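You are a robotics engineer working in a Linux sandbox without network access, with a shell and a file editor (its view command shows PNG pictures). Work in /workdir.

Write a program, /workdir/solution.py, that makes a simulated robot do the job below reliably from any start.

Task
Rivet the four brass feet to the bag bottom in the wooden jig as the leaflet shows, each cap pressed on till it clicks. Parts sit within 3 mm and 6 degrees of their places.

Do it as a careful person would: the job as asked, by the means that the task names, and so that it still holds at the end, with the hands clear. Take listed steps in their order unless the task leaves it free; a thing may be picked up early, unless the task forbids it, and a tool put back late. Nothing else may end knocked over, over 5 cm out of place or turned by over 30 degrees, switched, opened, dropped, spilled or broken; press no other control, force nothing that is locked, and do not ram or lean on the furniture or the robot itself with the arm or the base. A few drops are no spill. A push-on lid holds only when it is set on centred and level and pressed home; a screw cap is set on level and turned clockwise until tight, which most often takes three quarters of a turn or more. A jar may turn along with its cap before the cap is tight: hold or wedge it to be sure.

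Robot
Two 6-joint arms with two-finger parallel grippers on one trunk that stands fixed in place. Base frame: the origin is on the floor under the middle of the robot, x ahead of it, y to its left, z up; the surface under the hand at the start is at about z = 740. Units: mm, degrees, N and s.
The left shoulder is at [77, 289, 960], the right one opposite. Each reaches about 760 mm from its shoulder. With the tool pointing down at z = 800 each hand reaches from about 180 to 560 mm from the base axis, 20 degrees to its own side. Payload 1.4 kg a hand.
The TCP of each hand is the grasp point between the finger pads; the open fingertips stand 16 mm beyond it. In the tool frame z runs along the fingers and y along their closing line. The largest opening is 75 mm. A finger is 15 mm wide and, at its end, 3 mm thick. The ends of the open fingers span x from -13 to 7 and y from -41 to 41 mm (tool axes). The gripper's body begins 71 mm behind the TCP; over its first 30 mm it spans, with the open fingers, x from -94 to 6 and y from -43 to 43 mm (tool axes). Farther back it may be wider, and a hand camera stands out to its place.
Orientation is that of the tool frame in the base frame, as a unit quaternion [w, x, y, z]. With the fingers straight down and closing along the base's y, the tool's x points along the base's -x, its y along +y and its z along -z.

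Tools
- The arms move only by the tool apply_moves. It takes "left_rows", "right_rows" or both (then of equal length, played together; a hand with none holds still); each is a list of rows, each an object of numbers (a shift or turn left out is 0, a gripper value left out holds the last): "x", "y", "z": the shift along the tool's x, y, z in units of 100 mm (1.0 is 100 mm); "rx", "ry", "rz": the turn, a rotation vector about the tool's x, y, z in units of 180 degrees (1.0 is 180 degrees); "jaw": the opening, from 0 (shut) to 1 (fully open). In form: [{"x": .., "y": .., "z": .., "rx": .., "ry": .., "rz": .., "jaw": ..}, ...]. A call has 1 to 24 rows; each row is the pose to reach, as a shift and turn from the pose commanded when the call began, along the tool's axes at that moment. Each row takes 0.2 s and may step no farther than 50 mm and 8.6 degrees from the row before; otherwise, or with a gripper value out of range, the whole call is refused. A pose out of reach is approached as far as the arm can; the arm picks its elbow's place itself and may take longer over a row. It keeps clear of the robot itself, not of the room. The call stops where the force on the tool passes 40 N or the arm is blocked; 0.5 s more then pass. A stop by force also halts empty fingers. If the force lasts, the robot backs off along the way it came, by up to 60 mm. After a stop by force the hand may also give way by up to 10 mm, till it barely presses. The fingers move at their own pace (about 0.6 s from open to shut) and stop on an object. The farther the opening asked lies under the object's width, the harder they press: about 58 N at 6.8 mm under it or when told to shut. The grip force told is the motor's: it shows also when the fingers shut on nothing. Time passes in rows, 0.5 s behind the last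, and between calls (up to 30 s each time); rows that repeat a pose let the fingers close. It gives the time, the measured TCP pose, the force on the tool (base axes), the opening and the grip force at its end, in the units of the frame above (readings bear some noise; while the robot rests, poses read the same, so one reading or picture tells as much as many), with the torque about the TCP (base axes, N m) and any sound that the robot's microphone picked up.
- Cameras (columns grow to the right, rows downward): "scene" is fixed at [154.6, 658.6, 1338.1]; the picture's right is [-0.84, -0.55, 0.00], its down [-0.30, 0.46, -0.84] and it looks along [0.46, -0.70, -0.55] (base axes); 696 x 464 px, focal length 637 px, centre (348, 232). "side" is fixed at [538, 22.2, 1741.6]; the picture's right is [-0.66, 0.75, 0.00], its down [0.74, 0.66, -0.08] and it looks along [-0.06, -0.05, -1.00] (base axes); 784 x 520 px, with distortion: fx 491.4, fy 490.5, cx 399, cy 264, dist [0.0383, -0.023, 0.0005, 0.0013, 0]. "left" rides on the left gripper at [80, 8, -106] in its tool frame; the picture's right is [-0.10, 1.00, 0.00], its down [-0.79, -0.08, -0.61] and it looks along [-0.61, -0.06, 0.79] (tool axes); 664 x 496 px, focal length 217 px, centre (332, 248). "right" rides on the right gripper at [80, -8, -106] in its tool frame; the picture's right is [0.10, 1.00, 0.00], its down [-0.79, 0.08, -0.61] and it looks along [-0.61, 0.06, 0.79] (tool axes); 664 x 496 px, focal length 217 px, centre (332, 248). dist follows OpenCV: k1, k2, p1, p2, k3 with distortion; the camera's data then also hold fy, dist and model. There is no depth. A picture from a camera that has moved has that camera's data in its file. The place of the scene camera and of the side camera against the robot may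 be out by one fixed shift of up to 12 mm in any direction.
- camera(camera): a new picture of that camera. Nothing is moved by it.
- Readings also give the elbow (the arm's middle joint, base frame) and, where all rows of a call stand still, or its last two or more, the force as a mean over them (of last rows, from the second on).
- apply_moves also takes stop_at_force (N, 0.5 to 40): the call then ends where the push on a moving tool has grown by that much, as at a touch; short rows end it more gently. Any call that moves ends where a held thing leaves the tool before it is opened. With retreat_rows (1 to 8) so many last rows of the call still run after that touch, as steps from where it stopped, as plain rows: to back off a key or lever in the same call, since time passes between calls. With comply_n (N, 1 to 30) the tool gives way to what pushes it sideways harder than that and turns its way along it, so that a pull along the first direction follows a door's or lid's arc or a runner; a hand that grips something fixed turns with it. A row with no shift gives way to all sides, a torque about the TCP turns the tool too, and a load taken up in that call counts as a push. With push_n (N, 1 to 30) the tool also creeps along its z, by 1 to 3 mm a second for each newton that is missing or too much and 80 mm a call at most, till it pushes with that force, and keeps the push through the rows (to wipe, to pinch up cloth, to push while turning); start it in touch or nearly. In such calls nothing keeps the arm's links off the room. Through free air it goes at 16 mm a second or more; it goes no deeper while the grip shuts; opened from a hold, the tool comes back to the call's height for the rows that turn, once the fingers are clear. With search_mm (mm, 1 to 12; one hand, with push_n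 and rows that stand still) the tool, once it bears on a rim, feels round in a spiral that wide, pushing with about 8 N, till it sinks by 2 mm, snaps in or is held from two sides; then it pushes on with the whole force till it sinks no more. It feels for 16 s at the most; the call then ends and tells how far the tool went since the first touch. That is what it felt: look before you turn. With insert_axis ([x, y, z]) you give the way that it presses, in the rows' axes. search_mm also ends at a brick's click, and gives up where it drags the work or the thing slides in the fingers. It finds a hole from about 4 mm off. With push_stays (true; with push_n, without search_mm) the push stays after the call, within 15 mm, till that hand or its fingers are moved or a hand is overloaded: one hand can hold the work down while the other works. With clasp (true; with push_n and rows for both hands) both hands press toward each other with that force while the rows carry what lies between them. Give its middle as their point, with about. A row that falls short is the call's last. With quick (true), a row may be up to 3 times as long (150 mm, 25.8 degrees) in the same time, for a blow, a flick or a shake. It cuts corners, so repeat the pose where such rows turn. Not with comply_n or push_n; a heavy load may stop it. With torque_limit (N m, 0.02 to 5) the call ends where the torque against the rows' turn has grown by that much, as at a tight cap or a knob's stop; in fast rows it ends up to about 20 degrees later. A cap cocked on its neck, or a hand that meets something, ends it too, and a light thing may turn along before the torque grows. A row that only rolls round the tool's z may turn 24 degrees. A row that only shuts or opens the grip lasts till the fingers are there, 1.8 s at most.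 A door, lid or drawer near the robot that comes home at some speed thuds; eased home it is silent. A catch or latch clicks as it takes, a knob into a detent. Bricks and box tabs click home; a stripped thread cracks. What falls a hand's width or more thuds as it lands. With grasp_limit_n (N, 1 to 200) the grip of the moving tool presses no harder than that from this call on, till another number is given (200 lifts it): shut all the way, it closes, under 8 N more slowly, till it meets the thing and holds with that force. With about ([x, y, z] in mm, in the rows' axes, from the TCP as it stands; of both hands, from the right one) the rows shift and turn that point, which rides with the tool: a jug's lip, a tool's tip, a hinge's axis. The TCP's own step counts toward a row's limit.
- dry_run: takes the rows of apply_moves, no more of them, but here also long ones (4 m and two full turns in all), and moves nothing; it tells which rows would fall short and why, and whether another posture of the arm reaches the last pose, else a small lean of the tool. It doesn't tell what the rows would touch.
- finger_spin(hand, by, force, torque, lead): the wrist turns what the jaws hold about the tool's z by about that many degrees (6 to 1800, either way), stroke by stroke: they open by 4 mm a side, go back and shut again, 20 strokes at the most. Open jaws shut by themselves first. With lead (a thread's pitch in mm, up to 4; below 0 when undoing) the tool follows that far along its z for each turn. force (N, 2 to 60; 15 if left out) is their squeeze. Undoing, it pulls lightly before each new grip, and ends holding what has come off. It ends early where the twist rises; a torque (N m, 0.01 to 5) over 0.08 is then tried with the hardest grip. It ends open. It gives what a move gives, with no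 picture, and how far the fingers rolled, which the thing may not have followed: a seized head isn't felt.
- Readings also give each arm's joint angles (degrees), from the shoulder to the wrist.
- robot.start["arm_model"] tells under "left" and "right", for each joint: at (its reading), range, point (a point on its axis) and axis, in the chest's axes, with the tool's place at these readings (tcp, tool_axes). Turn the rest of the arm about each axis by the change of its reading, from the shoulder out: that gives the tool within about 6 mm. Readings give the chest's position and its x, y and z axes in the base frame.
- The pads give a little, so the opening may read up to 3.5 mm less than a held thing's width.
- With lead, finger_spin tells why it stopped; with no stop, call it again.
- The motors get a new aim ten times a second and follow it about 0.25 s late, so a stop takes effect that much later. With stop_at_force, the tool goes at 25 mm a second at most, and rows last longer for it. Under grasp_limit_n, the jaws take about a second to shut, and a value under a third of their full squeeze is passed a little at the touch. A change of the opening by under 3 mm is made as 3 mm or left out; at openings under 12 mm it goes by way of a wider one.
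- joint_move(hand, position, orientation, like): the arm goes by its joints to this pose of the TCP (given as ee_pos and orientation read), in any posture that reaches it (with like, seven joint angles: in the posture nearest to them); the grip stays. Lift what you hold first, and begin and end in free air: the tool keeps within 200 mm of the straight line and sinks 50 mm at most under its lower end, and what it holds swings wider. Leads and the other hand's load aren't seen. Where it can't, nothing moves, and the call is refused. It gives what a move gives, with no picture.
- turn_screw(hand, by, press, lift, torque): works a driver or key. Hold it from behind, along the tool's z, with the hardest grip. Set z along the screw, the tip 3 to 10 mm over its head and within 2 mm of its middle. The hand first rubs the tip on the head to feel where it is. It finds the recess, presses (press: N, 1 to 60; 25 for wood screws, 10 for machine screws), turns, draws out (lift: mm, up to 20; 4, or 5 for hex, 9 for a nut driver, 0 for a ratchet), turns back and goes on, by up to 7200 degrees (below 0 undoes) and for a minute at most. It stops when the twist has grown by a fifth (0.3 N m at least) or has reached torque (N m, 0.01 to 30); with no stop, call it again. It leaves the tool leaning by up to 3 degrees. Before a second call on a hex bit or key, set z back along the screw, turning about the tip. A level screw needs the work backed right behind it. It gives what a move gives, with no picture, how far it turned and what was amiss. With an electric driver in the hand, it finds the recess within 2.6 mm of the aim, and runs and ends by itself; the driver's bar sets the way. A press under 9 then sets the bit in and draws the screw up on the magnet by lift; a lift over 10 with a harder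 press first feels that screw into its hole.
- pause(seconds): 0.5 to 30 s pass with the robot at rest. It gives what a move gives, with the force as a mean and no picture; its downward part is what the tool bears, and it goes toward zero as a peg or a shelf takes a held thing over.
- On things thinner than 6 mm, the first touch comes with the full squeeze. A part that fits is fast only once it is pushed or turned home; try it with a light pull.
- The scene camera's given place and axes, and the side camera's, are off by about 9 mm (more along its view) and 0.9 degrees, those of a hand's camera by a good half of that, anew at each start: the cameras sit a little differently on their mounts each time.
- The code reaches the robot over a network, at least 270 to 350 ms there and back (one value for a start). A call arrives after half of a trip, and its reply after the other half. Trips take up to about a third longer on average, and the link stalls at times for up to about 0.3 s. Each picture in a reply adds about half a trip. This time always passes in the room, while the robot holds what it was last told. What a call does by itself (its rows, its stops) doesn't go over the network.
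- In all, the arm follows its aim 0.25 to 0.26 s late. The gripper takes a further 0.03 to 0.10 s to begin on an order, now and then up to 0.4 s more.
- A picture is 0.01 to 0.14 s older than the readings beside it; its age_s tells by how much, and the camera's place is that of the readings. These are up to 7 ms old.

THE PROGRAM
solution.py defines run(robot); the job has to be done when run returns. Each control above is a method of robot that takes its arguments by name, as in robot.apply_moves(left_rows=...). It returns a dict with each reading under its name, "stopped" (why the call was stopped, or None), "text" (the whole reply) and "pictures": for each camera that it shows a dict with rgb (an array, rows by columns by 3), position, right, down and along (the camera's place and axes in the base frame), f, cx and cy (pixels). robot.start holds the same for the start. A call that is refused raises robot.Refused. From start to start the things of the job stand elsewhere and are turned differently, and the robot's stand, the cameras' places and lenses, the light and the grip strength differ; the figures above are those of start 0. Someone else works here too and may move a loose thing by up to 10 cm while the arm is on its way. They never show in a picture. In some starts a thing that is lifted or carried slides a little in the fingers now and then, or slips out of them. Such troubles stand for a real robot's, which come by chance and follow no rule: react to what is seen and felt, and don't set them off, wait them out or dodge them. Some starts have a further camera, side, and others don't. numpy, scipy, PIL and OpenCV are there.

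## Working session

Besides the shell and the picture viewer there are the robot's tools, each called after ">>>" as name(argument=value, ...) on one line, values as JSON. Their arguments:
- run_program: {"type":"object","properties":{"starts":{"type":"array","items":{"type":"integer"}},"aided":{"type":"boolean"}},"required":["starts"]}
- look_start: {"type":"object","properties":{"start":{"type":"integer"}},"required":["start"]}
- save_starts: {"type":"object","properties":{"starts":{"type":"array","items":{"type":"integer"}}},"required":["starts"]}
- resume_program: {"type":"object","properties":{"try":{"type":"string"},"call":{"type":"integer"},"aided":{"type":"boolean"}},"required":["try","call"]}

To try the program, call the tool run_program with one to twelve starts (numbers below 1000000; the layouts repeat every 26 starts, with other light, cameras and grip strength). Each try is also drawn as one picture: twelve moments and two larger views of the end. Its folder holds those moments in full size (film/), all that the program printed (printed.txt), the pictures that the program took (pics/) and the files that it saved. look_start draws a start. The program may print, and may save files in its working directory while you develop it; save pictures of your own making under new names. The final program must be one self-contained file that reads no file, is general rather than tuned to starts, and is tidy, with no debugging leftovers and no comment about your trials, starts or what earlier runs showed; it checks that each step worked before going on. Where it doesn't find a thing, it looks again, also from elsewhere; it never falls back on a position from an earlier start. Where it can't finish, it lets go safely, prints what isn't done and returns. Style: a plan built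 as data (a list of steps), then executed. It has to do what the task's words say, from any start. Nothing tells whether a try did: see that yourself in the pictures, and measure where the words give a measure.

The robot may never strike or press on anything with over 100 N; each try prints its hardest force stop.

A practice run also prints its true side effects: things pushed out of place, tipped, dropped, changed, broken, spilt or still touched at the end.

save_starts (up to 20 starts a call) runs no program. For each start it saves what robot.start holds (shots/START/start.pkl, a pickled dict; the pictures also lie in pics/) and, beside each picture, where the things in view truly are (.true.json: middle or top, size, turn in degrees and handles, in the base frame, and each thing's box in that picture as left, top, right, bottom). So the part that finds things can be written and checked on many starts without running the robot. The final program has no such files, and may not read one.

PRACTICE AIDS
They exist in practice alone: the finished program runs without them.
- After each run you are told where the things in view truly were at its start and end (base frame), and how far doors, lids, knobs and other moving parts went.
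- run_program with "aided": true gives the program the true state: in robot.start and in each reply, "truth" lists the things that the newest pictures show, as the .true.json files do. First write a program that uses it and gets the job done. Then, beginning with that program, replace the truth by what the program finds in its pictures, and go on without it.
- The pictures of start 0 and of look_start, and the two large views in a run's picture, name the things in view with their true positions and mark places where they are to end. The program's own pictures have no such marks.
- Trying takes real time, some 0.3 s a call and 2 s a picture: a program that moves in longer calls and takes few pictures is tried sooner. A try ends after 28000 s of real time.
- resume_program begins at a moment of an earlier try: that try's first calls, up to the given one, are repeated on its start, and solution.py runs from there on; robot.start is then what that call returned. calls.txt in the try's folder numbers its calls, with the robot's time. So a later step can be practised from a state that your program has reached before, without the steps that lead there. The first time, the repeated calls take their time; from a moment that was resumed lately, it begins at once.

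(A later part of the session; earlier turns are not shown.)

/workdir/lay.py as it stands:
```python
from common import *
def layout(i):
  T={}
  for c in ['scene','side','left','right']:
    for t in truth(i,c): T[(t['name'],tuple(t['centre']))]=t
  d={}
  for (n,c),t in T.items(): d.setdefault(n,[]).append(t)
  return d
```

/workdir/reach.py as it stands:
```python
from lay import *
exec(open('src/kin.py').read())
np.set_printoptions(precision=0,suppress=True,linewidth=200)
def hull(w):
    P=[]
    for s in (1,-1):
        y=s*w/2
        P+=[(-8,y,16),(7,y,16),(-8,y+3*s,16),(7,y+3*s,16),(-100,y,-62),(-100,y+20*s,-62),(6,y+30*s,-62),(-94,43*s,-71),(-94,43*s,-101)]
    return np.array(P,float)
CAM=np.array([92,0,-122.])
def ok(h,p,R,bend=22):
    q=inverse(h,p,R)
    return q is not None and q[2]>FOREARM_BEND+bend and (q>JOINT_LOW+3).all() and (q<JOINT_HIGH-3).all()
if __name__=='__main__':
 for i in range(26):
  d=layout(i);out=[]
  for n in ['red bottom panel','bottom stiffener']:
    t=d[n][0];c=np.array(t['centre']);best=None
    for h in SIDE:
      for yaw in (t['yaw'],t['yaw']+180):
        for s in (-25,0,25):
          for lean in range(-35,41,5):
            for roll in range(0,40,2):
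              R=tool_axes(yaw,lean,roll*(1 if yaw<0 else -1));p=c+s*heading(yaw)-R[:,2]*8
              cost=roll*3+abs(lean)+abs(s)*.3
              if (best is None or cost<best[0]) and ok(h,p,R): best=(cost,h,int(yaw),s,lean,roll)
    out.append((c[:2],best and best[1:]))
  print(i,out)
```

```bash
cd /workdir; ls; ls src runs; wc -l src/*.py; cat mk.sh; cat src/hands.py src/job.py
```

```text
__pycache__
cal1.pkl
cal1.py
cal2.pkl
cal2.py
cal3.py
cal4.pkl
cal4.py
cal5.py
common.py
dev.py
ed.py
fing.pkl
fing.py
lay.py
ld.py
meas.py
mk.sh
mo.py
pics
reach.py
replay.py
runs
shots
solution.py
src
start0
sv.py
t1.py
t10.pkl
t10.py
t10b.pkl
t11.py
t12.py
t13.py
t14.py
t15.py
t16.py
t17.py
t18.py
t19.py
t2.py
t20.py
t21.py
t22.py
t23.py
t24.py
t25.py
t26.py
t27.py
t3.pkl
t3.py
t4.py
t5.py
t6.py
t7.py
t8.pkl
t8.py
t9.py
v
runs:
003_start0
004_start0
004_start11
004_start7
005_start3
005_start7
006_start0
006_start9
007_start1
007_start12
007_start13
007_start14
007_start17
007_start2
007_start4
007_start9
008_start13
008_start4
009_start13
010_start13
010_start4
011_start13
011_start4

src:
arm.py
bench.py
devlog.py
gripper.py
hands.py
holds.py
job.py
kin.py
probe1.py
probe2.py
probe3.py
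reach.py
things.py
vis.py
  209 src/arm.py
  216 src/bench.py
   74 src/devlog.py
   81 src/gripper.py
  100 src/hands.py
   86 src/holds.py
  111 src/job.py
   87 src/kin.py
   34 src/probe1.py
   31 src/probe2.py
   12 src/probe3.py
   80 src/reach.py
  217 src/things.py
  227 src/vis.py
 1565 total
#!/bin/bash
# usage: mk.sh extra modules...
cd /workdir; (for m in kin vis things gripper arm bench reach holds hands ${JOB-job} "$@"; do cat src/$m.py; echo; echo; done) | sed -e :a -e '/^\n*$/{$d;N;ba' -e '}' > solution.py; python -m py_compile solution.py && wc -l solution.py
class Lost(Trouble):
    """A thing is not where it was thought to be."""

    def __init__(self, thing):
        super().__init__(f"the {thing.name} is not where it was")
        self.thing = thing


def spread_in(R, shifts, turns):
    """The covariance of a pose from its spreads along and about the axes R."""
    root = np.kron(np.eye(2), R) * np.concatenate([shifts, turns])
    return root @ root.T


def refit(bench, view, thing, reach):
    """Sets a lying thing's pose by a close view; raises Lost where the view doesn't show it within reach of its place."""
    if isinstance(thing, Part):
        rough, score = best_pose([view], thing, [thing.pose], grid(reach, 0.7))
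        pose, share, count = fit_thing([view], thing, rough, bench.things, lying(2.0), (3, 2, 2))
    else:
        pose, share, count = find_flat([view], thing, thing.pose, bench.things, reach, 4.0)
    if share < 0.5 or count < 10:
        raise Lost(thing)
    thing.pose = pose


def see_load(bench, arm):
    """Measures how the held thing sits in the fingers."""
    thing = arm.load
    view = bench.look(arm)
    if abs(arm.opening - thing.width + 1.5) > 3.0 + 0.05 * thing.width:
        raise Lost(thing)
    if isinstance(thing, Part):
        level = rot(UP, arm.tool.yaw)
        spread = spread_in(level, (2.0, 0.5, 0.2), (0.5, 1.5, 0.01))
    else:
        spread = spread_in(arm.tool.R, (2.0, 0.7, 1.0), (2.0, 2.0, 1.0))
    pose, share, count = fit_thing([view], thing, thing.pose, bench.things, spread, (4, 3, 2, 2))
    thing.pose, arm.grip = pose, arm.tool.inv() @ pose
    return share


def take(bench, arm, thing, grip, turned):
    """Looks, closes on the thing with this grip and lifts it."""
    thing.pose, arm.jaw = turned, thing.approach

    def tool(height):
        return thing.pose.moved(UP * height) @ grip.inv()

    travel(arm, tool(30.0 + thing.height), bench.things)
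    refit(bench, bench.look(arm), thing, 12.0)
    arm.glide(tool(14.0), 8.0)
    refit(bench, bench.look(arm, False), thing, 3.0)
    arm.settle(tool(0.0), 1.3, 4)
    arm.set_jaw(0.0, grasp_limit_n=thing.squeeze)
    arm.load, arm.grip = thing, arm.tool.inv() @ thing.pose
    arm.grip.p[1] = 0.0
    see_load(bench, arm)
    arm.glide(arm.tool.moved(UP * 30.0), 8.0)
    see_load(bench, arm)


def let_go(arm):
    """Opens the fingers and lifts them clear."""
    opening, arm.load = arm.load.release, None
    arm.set_jaw(opening)
    arm.glide(arm.tool.moved(UP * 30.0), 8.0)


def put(bench, arm, seat, entry):
    """Sets the held thing down at a seat that it enters over the last entry millimetres."""
    thing = arm.load
    lift = 0.0 if isinstance(thing, Part) else 6.0
    seat = best_turn(arm, thing, seat, arm.grip, thing.release, bench.things, lift)[1]
    if seat is None:
        raise Trouble(f"the {thing.name} can't be brought to its place as it is held")

    def tool(height):
        return seat.moved(UP * height) @ arm.grip.inv()

    def height():
        return (thing.pose.p - seat.p)[2]

    travel(arm, tool(entry + 20.0), bench.things)
    see_load(bench, arm)
    arm.glide(tool(entry + 6.0), 5.0)
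    see_load(bench, arm)
    arm.settle(tool(entry + 2.5), 0.9, 4)
    lowest = next((h for h in range(7) if room(tool(h), thing.release, [t for t in bench.things if t is not thing]) > -1.0), 7)
    arm.glide(tool(lowest - 1.5), 3.0)
    see_load(bench, arm)
    down = arm.aim.R.T @ -UP
    if entry and height() > lowest + 0.5 * entry:
        arm.play([arm.aimed_joints] * 2, push_n=8.0, search_mm=4.0, insert_axis=list(map(float, down)))
        see_load(bench, arm)
    if isinstance(thing, Cap) and entry:
        arm.play([arm.aimed_joints] * 8, push_n=25.0, insert_axis=list(map(float, down)))
        see_load(bench, arm)
    let_go(arm)
    thing.pose = seat
class Job:
    def __init__(self, robot):
        self.arms = [Arm(robot, hand) for hand in SIDE]
        self.bench = Bench()
        self.seated = []

    def turn_to(self, arm):
        """Gets the other arm out of this one's way."""
        for other in self.arms:
            if other is not arm:
                park(other, self.bench.things)

    def look_at(self, arm, target, distance, swing=0.0, lean=15.0):
        pose = viewpoint(arm, np.array(target, float), distance, self.bench.things, swing, lean)
        if pose is None:
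            return []
        travel(arm, pose, self.bench.things)
        return [self.bench.look(arm)]

    def survey(self):
        bench, views = self.bench, []
        for arm in self.arms:
            self.turn_to(arm)
            side = SIDE[arm.hand]
            if not bench.jig:
                near = np.array([480.0, 30.0, 755.0])
                view, = self.look_at(arm, near, 340.0)
                bench.find_jig(view, near)
                bench.anchor(arm, view)
            jig, own = bench.jig.pose.p, []
            for stop in ((jig, 330, 0, 15), (jig, 270, 45, 5), (jig, 270, -45, 25), ((620, 260 * side, 745), 300, 0, 25),
                         ((340, 260 * side, 745), 300, 0, 0), ((330, 0, 745), 260, 0, 0), (jig + (130, 0, 0), 230, 0, 30), (jig, 190, 20, 20)):
                own += self.look_at(arm, *stop)
            bench.calibrate(arm, own)
            views += own
        bench.find_plates(views)
        bench.find_scenery(views)
        bench.find_parts(views)

    def staging_spot(self, arm, part, grip, seat):
        """A free place where this arm can set the part down and from which it goes easily to its seat."""
        bench = self.bench
        others = [thing for thing in bench.things if thing is not part]
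        spots = [flat_pose(x, y, TABLE_Z) for x in range(320, 581, 20) for y in range(-320, 321, 20)]
        spots = [spot for spot in spots if min(thing.distance(spot.p + 6.0 * UP) for thing in others) > 40.0 and bench.in_work_area(spot.p)]
        spots.sort(key=lambda spot: np.linalg.norm(spot.p - seat.p + (70.0, 0.0, 0.0)) + 0.3 * np.linalg.norm(spot.p - part.pose.p))
        for spot in spots:
            if best_turn(arm, part, spot, grip, part.release, others)[0] < 3.0:
                if best_hold(self.arms, type(part)(spot), seat, others, 3.5)[1]:
                    return spot
        raise Trouble(f"no free place to take the {part.name} anew")

    def seat_part(self, parts, hole):
        bench = self.bench
        loose = [part for part in parts if part not in self.seated]
        seat = bench.jig.pose @ Pose(HOLES[hole] + UP * loose[0].seat_height)
        (cost, arm, grip, turned), part = min(((best_hold(self.arms, part, seat, bench.things, 4.5), part) for part in loose), key=lambda o: o[0][0])
        if not arm:
            (cost, arm, grip, turned), part = min(((best_hold(self.arms, part, None, bench.things), part) for part in loose), key=lambda o: o[0][0])
            spot = self.staging_spot(arm, part, grip, seat)
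            self.turn_to(arm)
            take(bench, arm, part, grip, turned)
            put(bench, arm, spot, 0.0)
            cost, arm, grip, turned = best_hold(self.arms, part, seat, bench.things)
        self.turn_to(arm)
        take(bench, arm, part, grip, turned)
        put(bench, arm, seat, part.entry)
        self.seated.append(part)
        self.look_at(arm, seat.p, 190.0)

    def draw_near(self, plate):
        bench = self.bench
        goal = bench.rest.pose @ Pose((0.0, -53.0, 0.0))
        arm, (start, end) = fingertip_poses(self.arms, [plate.pose.p + UP * plate.height, goal.p + UP * plate.height], bench.things)
        self.turn_to(arm)
        view = self.look_at(arm, plate.pose.p, 220.0, 0.0, 25.0)
        refit(bench, view[0], plate, 12.0)
        arm.jaw = 0.0
        travel(arm, start.moved(UP * 25.0), bench.things)
        arm.settle(start.moved(UP * 4.0), 1.5)
        arm.glide(start.moved(UP * -3.0), 3.0)
        for k in np.linspace(0, 1, 4)[1:]:
            arm.glide(start.moved(UP * -3.0 + k * (end.p - start.p)), 6.0)
        arm.glide(arm.tool.moved(UP * 25.0), 8.0)
        arm.jaw = FULL_OPENING
        plate.pose = plate.pose.moved(goal.p - plate.pose.p)
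        view = self.look_at(arm, plate.pose.p, 220.0, 0.0, 25.0)
        refit(bench, view[0], plate, 110.0)

    def lay_plate(self, plate):
        bench = self.bench
        seat = bench.jig.pose @ Pose(UP * plate.seat_height)
        cost, arm, grip, turned = best_hold(self.arms, plate, seat, bench.things)
        if cost > 4.0 and (not arm or bench.rest.pose.inv()(plate.pose.p)[1] > -35.0):
            self.draw_near(plate)
            cost, arm, grip, turned = best_hold(self.arms, plate, seat, bench.things)
        self.turn_to(arm)
        take(bench, arm, plate, grip, turned)
        put(bench, arm, seat, plate.entry)
        self.look_at(arm, seat.p, 190.0)


def run(robot):
    job = Job(robot)
    job.survey()
    for hole in range(4):
        job.seat_part(job.bench.feet, hole)
    job.lay_plate(job.bench.panel)
    job.lay_plate(job.bench.stiffener)
    for hole in range(4):
        job.seat_part(job.bench.caps, hole)
```

```bash
cd /workdir; cat src/arm.py src/kin.py
```

```text
class Trouble(Exception):
    """A step that cannot be done as things stand."""


def gravity_torques(hand, q):
    """Roughly what the arm's weight asks of each joint, in N m."""
    shoulder, elbow, wrist, knuckle, _, R = arm_points(hand, q)
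    centres = np.array([(shoulder + elbow) / 2, (elbow + wrist) / 2, (wrist + knuckle) / 2, knuckle + 52.0 * R[:, 2]])
    weights = 0.0098 * np.array([1.4, 1.0, 0.45, 0.95])
    out, across = heading(-SIDE[hand] * q[0]), heading(90.0 - SIDE[hand] * q[0])
    pitching = [weights[k:] @ (centres[k:] - joint) @ out for k, joint in enumerate((shoulder, elbow, wrist))]
    rolling = SIDE[hand] * weights[3] * ((centres[3] - knuckle) @ across) * (knuckle[2] - wrist[2]) / WRIST
    return np.array([0.0, *pitching, rolling, 0.0])


class Calibration:
    """How the true arm and its camera differ from what is read: a Kalman filter fed by pictures of known things.

    Each joint has an offset, a sag under its load, play, a gain error and a passing wobble;
    the arm's base is shifted and tilted, and the camera sits off its place."""
    JOINTS, WOBBLE, MOUNT, BASE = slice(0, 30), slice(24, 30), slice(30, 36), slice(36, 42)
    WOBBLE_SPREAD = np.array([0.05, 0.04, 0.04, 0.06, 0.07, 0.05])
    PICTURE_NOISE = np.diag([0.3, 0.3, 0.3, 0.04, 0.04, 0.04]) ** 2

    def __init__(self, hand, mount, mount_covariance):
        self.hand, self.mount = hand, mount
        usual = [(0,) * 6, (0, 0, 0, 0.6, 0.7, 0), (-0.07, 0, 0, 0, 0, 0), (0, 0, -0.3, 0, 0, 0), (0,) * 6, (0,) * 6, (0, 0, 0, 0, -1.0, 0)]
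        spread = [(2.5,) * 6, (0, 0.08, 0.2, 0.4, 0.7, 0), (0.04, 0, 0, 0.03, 0.05, 0.03), (0.15, 0, 0.25, 0, 0, 0),
                  self.WOBBLE_SPREAD, (0,) * 6, (30.0, 30.0, 2.0, 0.4, 0.6, 0)]
        self.usual, self.prior = np.ravel(usual).astype(float), np.diag(np.ravel(spread) ** 2)
        self.prior[self.MOUNT, self.MOUNT] = mount_covariance
        self.forget()

    def forget(self):
        self.x, self.P, self.last_q = self.usual.copy(), self.prior.copy(), None

    def causes(self, q, way):
        """What each joint's errors are in proportion to; way is the direction in which the joint last turned."""
        return np.array([np.ones(6), gravity_torques(self.hand, q), way * np.ones(6), np.radians(q - (0, 60, 70, 20, 90, 0)), np.ones(6)])

    def base(self, x):
        """The true placement of the arm that the readings take to stand at its place."""
        at = arm_base(self.hand)
        return Pose(at).moved(*np.split(x[self.BASE], 2)) @ Pose(-at)

    def bent(self, q, causes, x):
        return self.base(x) @ Pose(*forward(self.hand, q + np.sum(causes * x[self.JOINTS].reshape(5, 6), axis=0)))

    def tool(self, q, way):
        return self.bent(q, self.causes(q, way), self.x)

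    def joints(self, pose, way=0.0):
        """The joint readings at which the tool is truly at this pose, or None."""
        pose = self.base(self.x).inv() @ pose
        q = true = inverse(self.hand, pose.p, pose.R)
        for _ in range(0 if true is None else 2):
            q = true - np.sum(self.causes(q, way) * self.x[self.JOINTS].reshape(5, 6), axis=0)
        return q

    @property
    def camera_in_tool(self):
        return self.mount.moved(*np.split(self.x[self.MOUNT], 2))

    def eye(self, q, way):
        return self.tool(q, way) @ self.camera_in_tool

    def camera(self, q, way, x):
        """The camera's pose for the parameters x, and its derivatives by them."""
        causes = self.causes(q, way)

        def pose(y):
            return self.bent(q, causes, y) @ self.mount.moved(*np.split(y[self.MOUNT], 2))

        here = pose(x)
        return here, np.column_stack([here.offset_to(pose(x + 0.01 * e)) / 0.01 for e in np.eye(len(x))])

    def arrive(self, q):
        """Forgets the passing part of the error as far as the arm has moved."""
        keep = np.ones(len(self.x))
        keep[self.WOBBLE] = 0.0 if self.last_q is None else math.exp(-np.linalg.norm(q - self.last_q) / 25.0)
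        self.x, self.P, self.last_q = self.x * keep, self.P * np.outer(keep, keep), q
        self.P[self.WOBBLE, self.WOBBLE] += np.diag((1 - keep[self.WOBBLE] ** 2) * self.WOBBLE_SPREAD ** 2)

    def expect(self, q, way):
        """The camera's expected pose and its covariance."""
        self.arrive(q)
        pose, H = self.camera(q, way, self.x)
        return pose, H @ self.P @ H.T + self.PICTURE_NOISE

    def learn(self, q, way, pose, covariance):
        """Takes in a measured camera pose."""
        self.arrive(q)
        x = self.x
        for _ in range(3):
            here, H = self.camera(q, way, x)
            gain = self.P @ H.T @ np.linalg.inv(H @ self.P @ H.T + self.PICTURE_NOISE + covariance)
            x = self.x + gain @ (here.offset_to(pose) + H @ (x - self.x))
        rest = np.eye(len(x)) - gain @ H
        self.x, self.P = x, rest @ self.P @ rest.T + gain @ (self.PICTURE_NOISE + covariance) @ gain.T


class Arm:
    """One arm, moved in true poses of its TCP."""
    LAG = np.array([0.12, 0.33, 0.15, 0.12, 0.18, 0.15])

    def __init__(self, robot, hand):
        self.robot, self.hand = robot, hand
        self.q, self.way = None, np.zeros(6)
        self.load, self.grip = None, None
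        self.read(robot.start)
        self.aim, self.jaw = self.reading, FULL_OPENING
        picture = robot.start["pictures"][hand]
        self.given_mount = self.reading.inv() @ View(picture).given
        mount, covariance, _ = fit_mount(picture, self.given_mount, self.opening)
        self.calibration = Calibration(hand, mount, covariance)

    def read(self, reply):
        self.reply = reply
        turn = Rotation.from_quat(np.roll(reply[f"{self.hand}_orientation"], -1))
        self.opening, self.force = reply[f"{self.hand}_grip_width"], np.array(reply[f"{self.hand}_ft_force"])
        self.track(Pose(reply[f"{self.hand}_ee_pos"], turn.as_matrix()), np.delete(reply[f"{self.hand}_joint angles"], 2))

    def track(self, reading, coarse):
        """Takes the joint angles from a reading of the TCP, which is finer than theirs."""
        fine = inverse(self.hand, reading.p, reading.R)
        q = fine if fine is not None and np.abs(fine - coarse).max() < 3.0 else coarse
        if self.q is not None:
            self.way = np.clip(self.way + (q - self.q) / 0.25, -1.0, 1.0)
        self.reading, self.q = reading, q
        if self.load:
            self.load.pose = self.tool @ self.grip

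    @property
    def tool(self):
        return self.calibration.tool(self.q, self.way)

    def joints(self, pose, spare=0.0):
        """The joint readings for a true pose; None where the arm can't take it with some degrees to spare."""
        q = self.calibration.joints(pose)
        if q is None or np.any(q < JOINT_LOW + spare / 2) or np.any(q > JOINT_HIGH - spare / 2):
            return None
        straightest = q[2] + min(self.calibration.x[2], 0.0)
        return q if straightest > FOREARM_BEND + 6.0 + spare else None

    def play(self, path, **options):
        """Commands these joint angles, one to a row."""
        poses = [Pose(*forward(self.hand, q)) for q in path]
        for first in range(0, len(poses), 24):
            back, part = self.aim.inv(), poses[first:first + 24]
            rows = [dict(zip(("x", "y", "z", "rx", "ry", "rz"), map(float, [*step.p / 100, *rotvec(step.R) / 180])),
                         jaw=self.jaw / FULL_OPENING) for step in (back @ pose for pose in part)]
            self.read(self.robot.apply_moves(**{f"{self.hand}_rows": rows}, **options))
            self.aim = part[-1]
            if self.reply["stopped"] or "push_n" in options:
                self.aim = self.reading
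                break
        return self.reply["stopped"]

    @property
    def aimed_joints(self):
        q = inverse(self.hand, self.aim.p, self.aim.R)
        return self.q if q is None else q

    def between(self, start, end, pace):
        """Joint angles after start up to end, the TCP stepping about pace at most."""
        a, b = (Pose(*forward(self.hand, q)) for q in (start, end))
        offset = a.offset_to(b)
        count = math.ceil(max(np.linalg.norm(offset[:3]) / pace, np.linalg.norm(offset[3:]) / 6.0, np.abs(end - start).max() / 5.0, 1e-6))
        return list(np.linspace(start, end, count + 1)[1:])

    def follow(self, waypoints, pace=25.0, **options):
        """Goes through these joint readings, leading each joint by what its friction will keep back."""
        path, aimed, at = [], self.aimed_joints, self.q
        for q in waypoints:
            path += self.between(aimed, q + np.clip((q - at) / 0.15, -1.0, 1.0) * self.LAG, pace)
            aimed, at = path[-1], q
        return self.play(path + path[-1:], **options)

    def glide(self, goal, pace=15.0, **options):
        """Takes the TCP to a pose in a straight line."""
        here = self.tool
        offset = here.offset_to(goal)
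        count = math.ceil(max(np.linalg.norm(offset[:3]) / pace, np.linalg.norm(offset[3:]) / 5.0, 1e-6))
        way = self.calibration.joints(goal)
        way = self.way if way is None else np.clip(self.way + (way - self.q) / 0.25, -1.0, 1.0)
        line = [self.calibration.joints(here.moved(*np.split(offset * k / count, 2)), way) for k in range(1, count + 1)]
        if any(q is None for q in line):
            raise Trouble(f"the {self.hand} arm does not reach")
        return self.follow(line, 1.5 * pace, **options)

    def settle(self, goal, tolerance, tries=5):
        """Nudges the TCP till it is within a tolerance of the pose; height counts for less."""
        for _ in range(tries):
            if np.linalg.norm((self.tool.p - goal.p) * (1.0, 1.0, 0.5)) < tolerance:
                return
            self.glide(goal, 5.0)

    def set_jaw(self, opening, **options):
        self.jaw = float(np.clip(opening, 0.0, FULL_OPENING))
        self.play([self.q] * 3, **options)

    def photograph(self):
        """A picture from the hand, with the camera where it is expected."""
        view = View(self.robot.camera(camera=self.hand)["pictures"][self.hand])
        self.track(view.given @ self.given_mount.inv(), self.q)
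        view.hidden = view.outline_mask(gripper_solids(self.opening), 2, self.calibration.camera_in_tool)
        view.posture = (self.q, self.way)
        view.pose = self.calibration.eye(*view.posture)
        return view.balance()
import math

import cv2
import numpy as np
from scipy.spatial.transform import Rotation

UP = np.array([0.0, 0.0, 1.0])
SIDE = {"left": 1.0, "right": -1.0}
SHOULDER_Z, SHOULDER_OUT, UPPER_ARM, FOREARM, FOREARM_BEND, WRIST = 960.0, 20.0, 264.0, 252.23, 13.76, 74.0
WRIST_TO_TCP = np.array([44.0, 0.0, 166.3])
JOINT_LOW = np.array([-148.0, -88.0, 2.0, -88.0, 2.0, -118.0])
JOINT_HIGH = np.array([173.0, 118.0, 175.0, 88.0, 178.0, 118.0])


def unit(v):
    v = np.asarray(v, float)
    return v / np.linalg.norm(v)


def from_rotvec(v):
    return cv2.Rodrigues(np.radians(np.asarray(v, float)))[0]


def rotvec(R):
    return np.degrees(Rotation.from_matrix(R).as_rotvec())


def rot(axis, degrees):
    return from_rotvec(unit(axis) * degrees)


def heading(degrees):
    return np.array([math.cos(math.radians(degrees)), math.sin(math.radians(degrees)), 0.0])


def arm_base(hand):
    return np.array([60.0, 300.0 * SIDE[hand], SHOULDER_Z])


def arm_points(hand, q):
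    """Shoulder, elbow, the two wrist points, the TCP and the tool's axes at joint angles q."""
    s = SIDE[hand]
    out = heading(-s * q[0])
    across = np.array([-out[1], out[0], 0.0])

    def link(angle):
        return math.sin(math.radians(angle)) * out + math.cos(math.radians(angle)) * UP

    shoulder = arm_base(hand) + SHOULDER_OUT * out
    elbow = shoulder + UPPER_ARM * link(q[1])
    wrist = elbow + FOREARM * link(q[1] + q[2] - FOREARM_BEND)
    along, swing = link(q[1] + q[2] + q[3]), link(q[1] + q[2] + q[3] - 90.0)
    R = rot(s * swing, q[4] - 90.0) @ np.column_stack([-swing, across, along]) @ rot(UP, -s * q[5])
    knuckle = wrist + WRIST * along
    return shoulder, elbow, wrist, knuckle, knuckle + R @ WRIST_TO_TCP, R


def forward(hand, q):
    return arm_points(hand, q)[4:]


def inverse(hand, p, R):
    """Joint angles for a TCP pose (elbow up), or None where it is out of reach."""
    s = SIDE[hand]
    v = p - R @ WRIST_TO_TCP - arm_base(hand)
    azimuth = math.degrees(math.atan2(v[1], v[0]))
    out = heading(azimuth)
    across = np.array([-out[1], out[0], 0.0])
    z = R[:, 2]
    pitch = math.atan2(z @ out, z[2]) % (2 * math.pi)
    r = v @ out - SHOULDER_OUT - WRIST * math.sin(pitch)
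    h = v[2] - WRIST * math.cos(pitch)
    c = (r * r + h * h - UPPER_ARM ** 2 - FOREARM ** 2) / (2 * UPPER_ARM * FOREARM)
    if abs(c) > 1:
        return None
    bend = math.acos(c)
    q1 = math.degrees(math.atan2(r, h) - math.atan2(FOREARM * math.sin(bend), UPPER_ARM + FOREARM * c))
    q2 = math.degrees(bend) + FOREARM_BEND
    q4 = 90.0 + s * math.degrees(math.asin(np.clip(z @ across, -1, 1)))
    swing = -math.cos(pitch) * out + math.sin(pitch) * UP
    q5 = -s * math.degrees(math.atan2(swing @ R[:, 1], -swing @ R[:, 0]))
    return np.array([-s * azimuth, q1, q2, math.degrees(pitch) - q1 - q2, q4, q5])


def tool_axes(yaw, lean=0.0, roll=0.0):
    """Tool looking along the heading yaw, its tip leant ahead by lean and to the left by roll."""
    return rot(UP, yaw) @ rot([1, 0, 0], roll) @ rot([0, 1, 0], -lean) @ np.diag([-1.0, 1.0, -1.0])
```

```bash
cd /workdir; cat src/things.py src/holds.py src/reach.py
```

```text
ANY, DARK, BRIGHT = (0.0, 0.0, 0.0), (-0.33, -0.33, -0.33), (0.33, 0.33, 0.33)
WOOD, RED, BRASS, GOLD = (0.55, 0.0, -1.0), (0.5, -0.9, 0.0), (0.0, 0.4, -0.9), (0.4, 0.3, -0.55)
HOLES = np.array([(x, y, 0.0) for y in (16.0, -16.0) for x in (75.0, -75.0)])


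class Slab:
    """An upright prism whose outline is a rounded rectangle or a circle."""

    def __init__(self, length, width, radius, bottom, top, x=0.0, y=0.0):
        self.half, self.radius = np.array([length, width]) / 2, radius
        self.bottom, self.top, self.at = bottom, top, np.array([x, y, 0.0])
        self.outline, self.out = ring(radius, 12 + 2 * int(radius)) if length == 2 * radius else rounded_outline(length, width, radius)
        self.outline = self.outline + self.at

    def distance(self, points):
        flat = np.abs(points[..., :2] - self.at[:2]) - self.half + self.radius
        across = np.linalg.norm(np.maximum(flat, 0), axis=-1) + np.minimum(flat.max(axis=-1), 0) - self.radius
        along = np.maximum(self.bottom - points[..., 2], points[..., 2] - self.top)
        return np.hypot(np.maximum(across, 0), np.maximum(along, 0)) + np.minimum(np.maximum(across, along), 0)

    def corners(self):
        return np.vstack([self.outline + UP * self.bottom, self.outline + UP * self.top])

    def facing(self, eye):
        """How squarely the wall at each outline point faces the eye."""
        sight = eye - self.outline - UP * self.top
        return np.sum(sight * self.out, axis=1) / np.linalg.norm(sight, axis=1)

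    def silhouette(self, eye, tint):
        wall, along = self.facing(eye) > 0, np.cross(UP, self.out)
        top = Edges(self.outline + UP * self.top, along, np.where(wall[:, None], -UP, -self.out), tint)
        bottom = Edges(self.outline + UP * self.bottom, along, np.where(wall[:, None], UP, -self.out), tint)
        return top[wall != (eye[2] > self.top)] + bottom[wall != (eye[2] < self.bottom)]

    def flanks(self, eye, tint):
        """The two lines at which a round slab's wall turns out of sight."""
        range_ = max(np.linalg.norm(eye[:2]), self.radius)
        heights = np.arange(self.bottom + 1.5, self.top - 1.0, 1.5 * np.linalg.norm(eye) / range_)[range_ > 0.4 * abs(eye[2])].ravel()
        outs = [heading(math.degrees(math.atan2(eye[1], eye[0]) + side * math.acos(self.radius / range_))) for side in (1, -1)]
        left, right = (Edges(self.radius * out + np.outer(heights, UP), UP, -out, tint) for out in outs)
        return left + right


def disc(radius, bottom, top):
    return Slab(2 * radius, 2 * radius, radius, bottom, top)


class Thing:
    """Something on the table: slabs at a pose."""
    slabs = ()

    def __init__(self, pose, slabs=None):
        self.pose = pose
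        self.slabs = slabs or self.slabs
        self.hull = np.vstack([slab.corners() for slab in self.slabs])
        self.extent = np.linalg.norm(self.hull, axis=1).max()

    def distance(self, points, pose=None):
        local = (pose or self.pose).inv()(points)
        return np.min([slab.distance(local) for slab in self.slabs], axis=0)

    @property
    def tilt(self):
        return math.degrees(math.acos(np.clip(self.pose.R[2, 2], -1, 1)))


class Jig(Thing):
    """Its origin is the middle of its top."""
    name, height, pocket_radius, pocket_depth = "jig", 16.0, 9.55, 5.35
    slabs = (Slab(219.2, 74.55, 5.0, -15.4, -0.25),)

    def edges(self, eye):
        slab = self.slabs[0]
        sight = eye - slab.outline
        slant = np.degrees(np.arctan2(np.sum(sight * slab.out, axis=1), sight[:, 2]))
        edges = level_edges(slab.outline + 0.75 * slab.out + 0.5 * UP, -slab.out, WOOD)[(slant < -3.0) & (slant > -58.0)]
        edges = edges + Edges(slab.outline + UP * slab.bottom, np.cross(UP, slab.out), UP, WOOD)[slant > 12.0]
        edges = edges + level_edges(slab.outline + UP * slab.top, -slab.out, BRIGHT)[slab.facing(eye) > 0.3]
        for hole in HOLES:
            rim, out = ring(self.pocket_radius, 24, hole)
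            floor = level_edges(rim - UP * self.pocket_depth, -out, BRIGHT)
            edges = edges + level_edges(rim, out, BRIGHT) + floor[np.sum((eye - rim) * out, axis=1) < -0.5 * eye[2]]
        return edges


class Plate(Thing):
    """Its origin is the middle of its underside."""
    turns, squeeze = (0.0, 180.0), 15.0

    def edges(self, eye):
        edges = self.outline_edges(eye)
        for hole in HOLES:
            edges = edges + level_edges(*ring(3.6, 10, hole + UP * self.height), self.hole_tint)
        return edges


class Panel(Plate):
    name, width, height, hole_tint = "red panel", 57.6, 3.0, (0.6, 0.0, 0.0)
    approach, release, seat_height, entry = 75.0, 68.0, 9.0, 15.0
    slabs = (Slab(199.4, 57.2, 12.3, 0.0, height),)

    def outline_edges(self, eye):
        return self.slabs[0].silhouette(eye, RED)


class Stiffener(Plate):
    name, width, height, hole_tint = "stiffener", 49.6, 4.0, ANY
    approach, release, seat_height, entry = 68.0, 60.0, 12.0, 12.0
    slabs = (Slab(183.2, 49.4, 7.0, 0.0, height),)

    def outline_edges(self, eye):
        slab = self.slabs[0]
        top, facing = slab.outline + UP * self.height, slab.facing(eye)
        return level_edges(top, -slab.out, BRIGHT)[facing > 0.25] + level_edges(top, -slab.out, ANY)[facing < 0.05]


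class Rest(Thing):
    """The two rails and the bar that carry the plates; its origin is the middle of its top."""
    slabs = (Slab(10.0, 150.0, 1.0, -14.0, 0.0, x=-45.0), Slab(10.0, 150.0, 1.0, -14.0, 0.0, x=45.0), Slab(90.0, 10.0, 1.0, -14.0, -8.0))


class Part(Thing):
    """A small round part; the fingertips take it at pinch_height."""
    turns = range(-180, 180, 15)


class Foot(Part):
    """Its origin is the middle of its sole."""
    name, width, shoulder, height = "foot", 6.0, 14.0, 29.0
    approach, release, squeeze, pinch_height, seat_height, entry = 26.0, 18.0, 30.0, 18.0, -Jig.pocket_depth, Jig.pocket_depth
    slabs = (disc(9.0, 0.0, shoulder), disc(3.0, shoulder, height))
    sole, shaft = disc(8.6, 1.2, shoulder), disc(2.9, shoulder, height - 2.0)

    def edges(self, eye):
        body, post = self.slabs
        rays = unit(eye) * np.arange(1.5, 30.0, 2.0)[:, None]
        edges = Edges(self.sole.outline + UP * self.sole.bottom, np.cross(UP, self.sole.out), UP, BRASS)[self.sole.facing(eye) > 0.3]
        if eye[2] > self.shoulder:
            edges = edges + level_edges(body.outline + UP * self.shoulder, -body.out, GOLD)
        edges = edges + body.flanks(eye, BRASS)
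        edges = edges[post.distance(edges.points[:, None] + rays).min(axis=1) > 0.7]
        shaft = self.shaft.flanks(eye, BRASS)
        return edges + shaft[body.distance(shaft.points[:, None] + np.vstack([rays, -rays])).min(axis=1) > 0.7]


class Cap(Part):
    """Its origin is the middle of its mouth."""
    name, width, height = "cap", 16.0, 12.0
    approach, release, squeeze, pinch_height, seat_height, entry = 30.0, 24.0, 40.0, 2.0, 16.0, 8.0
    slabs = (disc(7.9, 0.2, 9.5), disc(6.0, 9.5, height + 0.1))

    def edges(self, eye):
        body, crown = self.slabs
        facing = body.facing(eye)
        edges = body.flanks(eye, ANY) + level_edges(body.outline + UP * body.top, -body.out, ANY)[facing > -0.25]
        edges = edges + level_edges(body.outline + UP * body.bottom, -body.out, ANY)[(facing > 0.3) | (eye[2] < 0.0)]
        return edges + level_edges(crown.outline + UP * crown.top, -crown.out, ANY)[np.full(len(crown.out), eye[2] > self.height)]


def unhidden(points, eye, things):
    """Which points have none of these things at them or in front of them."""
    clear = np.ones(len(points), bool)
    sight = eye - points
    sight /= np.linalg.norm(sight, axis=1, keepdims=True)
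    for thing in things:
        ahead = np.maximum(np.sum((thing.pose.p - points) * sight, axis=1), 0.0)
        near = clear & (np.linalg.norm(points + ahead[:, None] * sight - thing.pose.p, axis=1) < thing.extent + 2.0)
        depth = np.full(near.sum(), 1.0)
        for _ in range(12 if near.any() else 0):
            gap = thing.distance(points[near] + depth[:, None] * sight[near])
            clear[near] &= gap > np.minimum(0.25 * depth - 0.5, 1.0)
            depth += np.maximum(gap, 1.0)
    return clear


def visible_edges(view, thing, others, pose=None):
    """The edges of a thing that the view shows, in the thing's own frame."""
    pose = pose or thing.pose
    edges = thing.edges(pose.inv()(view.pose.p))
    edges = edges[view.sees(view.project(pose(edges.points)))]
    return edges[unhidden(pose(edges.points), view.pose.p, [other for other in others if other is not thing])]


def fit_thing(views, thing, base, others, sigma, reaches, start=None):
    """The pose near base at which the thing's edges lie on those of the views, the share met and how many there were."""
    count = [0]

    def sights(x):
        pose = base.moved(x[:3], x[3:])
        seen = [(view, visible_edges(view, thing, others, pose)) for view in views]
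        count[0] = sum(len(edges) for _, edges in seen)
        return [(view, edges.placed(pose), lambda y, v=view, e=edges: v.project(base.moved(y[:3], y[3:])(e.points)))
                for view, edges in seen]

    x, _, share = fit_edges(sights, sigma, reaches, start)
    return base.moved(x[:3], x[3:]), share, count[0]


def shift_scores(view, thing, pose, shifts, blur=0.8):
    """How well the view shows the thing's edges at each of these shifts of a pose (0 to 1)."""
    edges = thing.edges(pose.inv()(view.pose.p)).placed(pose)
    edges = edges[::1 + len(edges) // 100]
    return view.edge_scores(view.project(edges.points + shifts[:, None]), edges.in_picture(view)[1], edges.tint, blur)


def best_pose(views, thing, poses, shifts, blur=0.8):
    """Of these poses, each with these shifts, the one at which the views show the thing best, and how well."""
    scores = np.array([np.mean([shift_scores(view, thing, pose, shifts, blur) for view in views], axis=0) for pose in poses])
    k, j = np.unravel_index(scores.argmax(), scores.shape)
    return poses[k].moved(shifts[j]), float(scores[k, j])


def grid(reach, step, axes=np.eye(3)[:2]):
    """Shifts over a disc of the plane of two axes."""
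    ticks = np.arange(-int(reach / step), int(reach / step) + 1) * step
    plane = np.stack(np.meshgrid(ticks, ticks), axis=-1).reshape(-1, 2)
    return plane[np.linalg.norm(plane, axis=1) <= reach] @ axes
TIP_CORNERS = np.array([(FINGER_FRONT, 0.0, FINGER_TIP), (FINGER_BACK[0], 0.0, FINGER_TIP)])
PAD_MIDDLE = np.array([1.0, 0.0, 14.0])


def pinch(height, R, along=0.0):
    """The grip on a thing whose upright axis runs between the pads, the fingertips' ends at a height on it."""
    p = np.array([along, 0.0, 0.0]) - R @ PAD_MIDDLE
    p[2] = height - (TIP_CORNERS @ R.T)[:, 2].min()
    return Pose(p, R).inv()


def grips(thing):
    """The ways to hold a thing, as its pose in the tool frame, each with how awkward it is."""
    if isinstance(thing, Part):
        return [((lean / 20.0) ** 2, pinch(thing.pinch_height, tool_axes(0.0, lean))) for lean in range(0, 51, 5)]
    return [(((lean + 10.0) / 25.0) ** 2 + (roll / 4.0) ** 2 + abs(along) / 35.0,
             pinch(thing.height - 4.5 - thing.width / 2 * abs(math.sin(math.radians(roll))), tool_axes(0.0, lean, roll), along))
            for lean in range(-35, 26, 5) for roll in range(-12, 13, 3) for along in (-70.0, -20.0, 0.0, 20.0, 70.0)]


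def strain(q):
    """How awkward a posture is: a wrist far from straight or an elbow near to it."""
    return ((q[4] - 90.0) / 50.0) ** 2 + (q[5] / 110.0) ** 2 + (q[3] / 85.0) ** 4 + (max(45.0 - q[2], 0.0) / 20.0) ** 2


def room(tool, opening, things):
    """How much room the gripper has to spare; it needs more the farther from the fingertips."""
    points = gripper_points(opening)
    need, points = 0.04 * np.linalg.norm(points[:, ::2] - PAD_MIDDLE[::2], axis=1), tool(points)
    return min((points[:, 2] - need).min() - TABLE_Z, gap_between(points, things, need + 1.0, 12.0))


def best_turn(arm, thing, pose, grip, opening, things, lift=0.0):
    """Of the poses that are alike for this thing, the best one to hold it in, with its cost (infinite where there is none)."""
    things = [other for other in things if other is not thing]
    options = []
    for turn in thing.turns:
        turned = pose.moved(turn=UP * turn)
        q = arm.joints(turned @ grip.inv(), 6.0)
        if q is not None:
            options.append((strain(q), turned))
    best = (math.inf, None)
    for cost, turned in sorted(options, key=lambda option: option[0]):
        if cost >= best[0]:
            break
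        tool = turned @ grip.inv()
        if arm.joints(tool.moved(UP * 30.0)) is not None and room(tool.moved(UP * lift), opening, things) > 0.0:
            crowding = 1.0 / (0.3 + max(room(tool.moved(UP * (lift + 5.0)), opening + 4.0, things), 0.0) / 2.0)
            eye = tool(arm.calibration.mount.p)
            hidden = 1.0 - unhidden(turned(thing.hull[::7]) + UP * 2.0, eye, things).mean()
            best = min(best, (cost + crowding + 3.0 * hidden, turned), key=lambda option: option[0])
    return best


def best_hold(arms, thing, seat, things, most=math.inf):
    """The best way to take a thing to a seat in one go: cost, arm, grip and the thing's pose as the grip takes it."""
    best = (most, None, None, None)
    lift = 0.0 if isinstance(thing, Part) else 4.0
    for awkward, grip in sorted(grips(thing), key=lambda option: option[0]):
        for arm in arms:
            if awkward < best[0]:
                cost, turned = best_turn(arm, thing, thing.pose, grip, thing.approach, things)
                if seat and awkward + cost < best[0]:
                    cost += best_turn(arm, thing, seat, grip, thing.release, things, lift)[0]
                if awkward + cost < best[0]:
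                    best = (awkward + cost, arm, grip, turned)
    return best


def fingertip_poses(arms, points, things):
    """The best arm and tool poses to touch each of these points from above with the shut fingertips, or None."""
    tips = np.vstack(gripper_solids(0.0)[:2])
    options = []
    for arm in arms:
        for tilt in range(0, 56, 5):
            for spin in range(-90, 91, 30):
                R = tool_axes(azimuth(arm, points[0]), tilt) @ rot(UP, spin)
                ends = tips @ R.T
                poses = [Pose(point - ends[ends[:, 2] < ends[:, 2].min() + 0.5].mean(axis=0), R) for point in points]
                postures = [arm.joints(pose.moved(UP * rise), 6.0) for pose in poses for rise in (-8.0, 25.0)]
                if all(q is not None for q in postures):
                    options.append(((tilt / 25.0) ** 2 + max(map(strain, postures)), arm, poses))
    for _, arm, poses in sorted(options, key=lambda option: option[0]):
        if all(room(pose.moved(UP * 3.0), 0.0, things) > 0.0 for pose in poses):
            return arm, poses
    return None
SIGHT_LINE = rot([0, 1, 0], -13.0) @ UP
PARKED = np.array([300.0, 430.0, 930.0])


def gap_between(points, things, need=0.0, table=40.0):
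    """The least distance from these points to the things, less what each point needs; distances over table don't matter."""
    need, gap = need * np.ones(len(points)), table
    for thing in things:
        near = ((np.linalg.norm(points - thing.pose.p, axis=1) - need < thing.extent + gap)
                & (points[:, 2] - need < thing.pose(thing.hull)[:, 2].max() + gap))
        if near.any():
            gap = min(gap, (thing.distance(points[near]) - need[near]).min())
    return gap


def clearance(points, things):
    """The least distance from these points to the table and the things."""
    return gap_between(points, things, 0.0, points[:, 2].min() - TABLE_Z)


def azimuth(arm, point):
    x, y, _ = point - arm_base(arm.hand)
    return math.degrees(math.atan2(y, x))


def outline_of(arm, opening=None):
    """Points of the gripper and of what it holds, in the tool frame."""
    points = gripper_points(max(arm.opening, arm.jaw) if opening is None else opening)
    return np.vstack([points, arm.grip(arm.load.hull)]) if arm.load else points


def raised(arm, pose, height):
    """Joint readings for the pose lifted to a height, and drawn toward the shoulder as far as reach demands."""
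    inward = -heading(azimuth(arm, pose.p))
    rise = max(height - pose.p[2], 0.0)
    choices = (arm.joints(pose.moved(UP * rise + inward * rise * share)) for share in (0.0, 0.15, 0.4, 0.8))
    return next((q for q in choices if q is not None), None)


def travel(arm, goal, things, margin=15.0):
    """Takes the tool to a pose through free air, over the things if need be."""
    things = [thing for thing in things if thing is not arm.load]
    points, here, end = outline_of(arm), arm.tool, arm.joints(goal)
    if end is None:
        raise Trouble(f"the {arm.hand} arm does not reach")
    room = [clearance(pose(points), things) - 1.0 for pose in (here, goal)]

    def clear(start, stop):
        for q in arm.between(start, stop, 12.0):
            pose = arm.calibration.tool(q, 0.0)
            wanted = min(margin, *(gap + 0.25 * np.linalg.norm(pose.p - at.p) for gap, at in zip(room, (here, goal))))
            if clearance(pose(points), things) < wanted - 1.0:
                return False
        return True

    for height in TABLE_Z + np.array([0.0, 75.0, 100.0, 130.0, 170.0]):
        stops = [arm.q] + [raised(arm, pose, height) for pose in (here, goal) if pose.p[2] < height - 5.0] + [end]
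        if all(q is not None for q in stops) and all(clear(*leg) for leg in zip(stops, stops[1:])):
            if arm.follow(stops[1:], 30.0):
                raise Trouble(f"the {arm.hand} arm was stopped on its way")
            return
    raise Trouble(f"no free way for the {arm.hand} arm")


def viewpoint(arm, target, distance, things, swing=0.0, lean=15.0):
    """A tool pose that shows the target clear of the fingers, about as swung from the arm's plane and as leant as asked."""
    points = outline_of(arm)
    choices = [(0.4 * abs(s - swing) + abs(l - lean), s, l) for s in range(-75, 76, 15) for l in range(-10, 46, 5)]
    for _, s, l in sorted(choices):
        R = tool_axes(azimuth(arm, target) + s * SIDE[arm.hand], l)
        pose = Pose(target - R @ (distance * SIGHT_LINE + arm.calibration.mount.p), R)
        if arm.joints(pose, 12.0) is not None and clearance(pose(points), [t for t in things if t is not arm.load]) > 25.0:
            return pose
    return None


def park(arm, things):
    place = PARKED * (1.0, SIDE[arm.hand], 1.0)
    if np.linalg.norm(arm.tool.p - place) > 60.0:
        travel(arm, Pose(place, tool_axes(azimuth(arm, place))), things)
```

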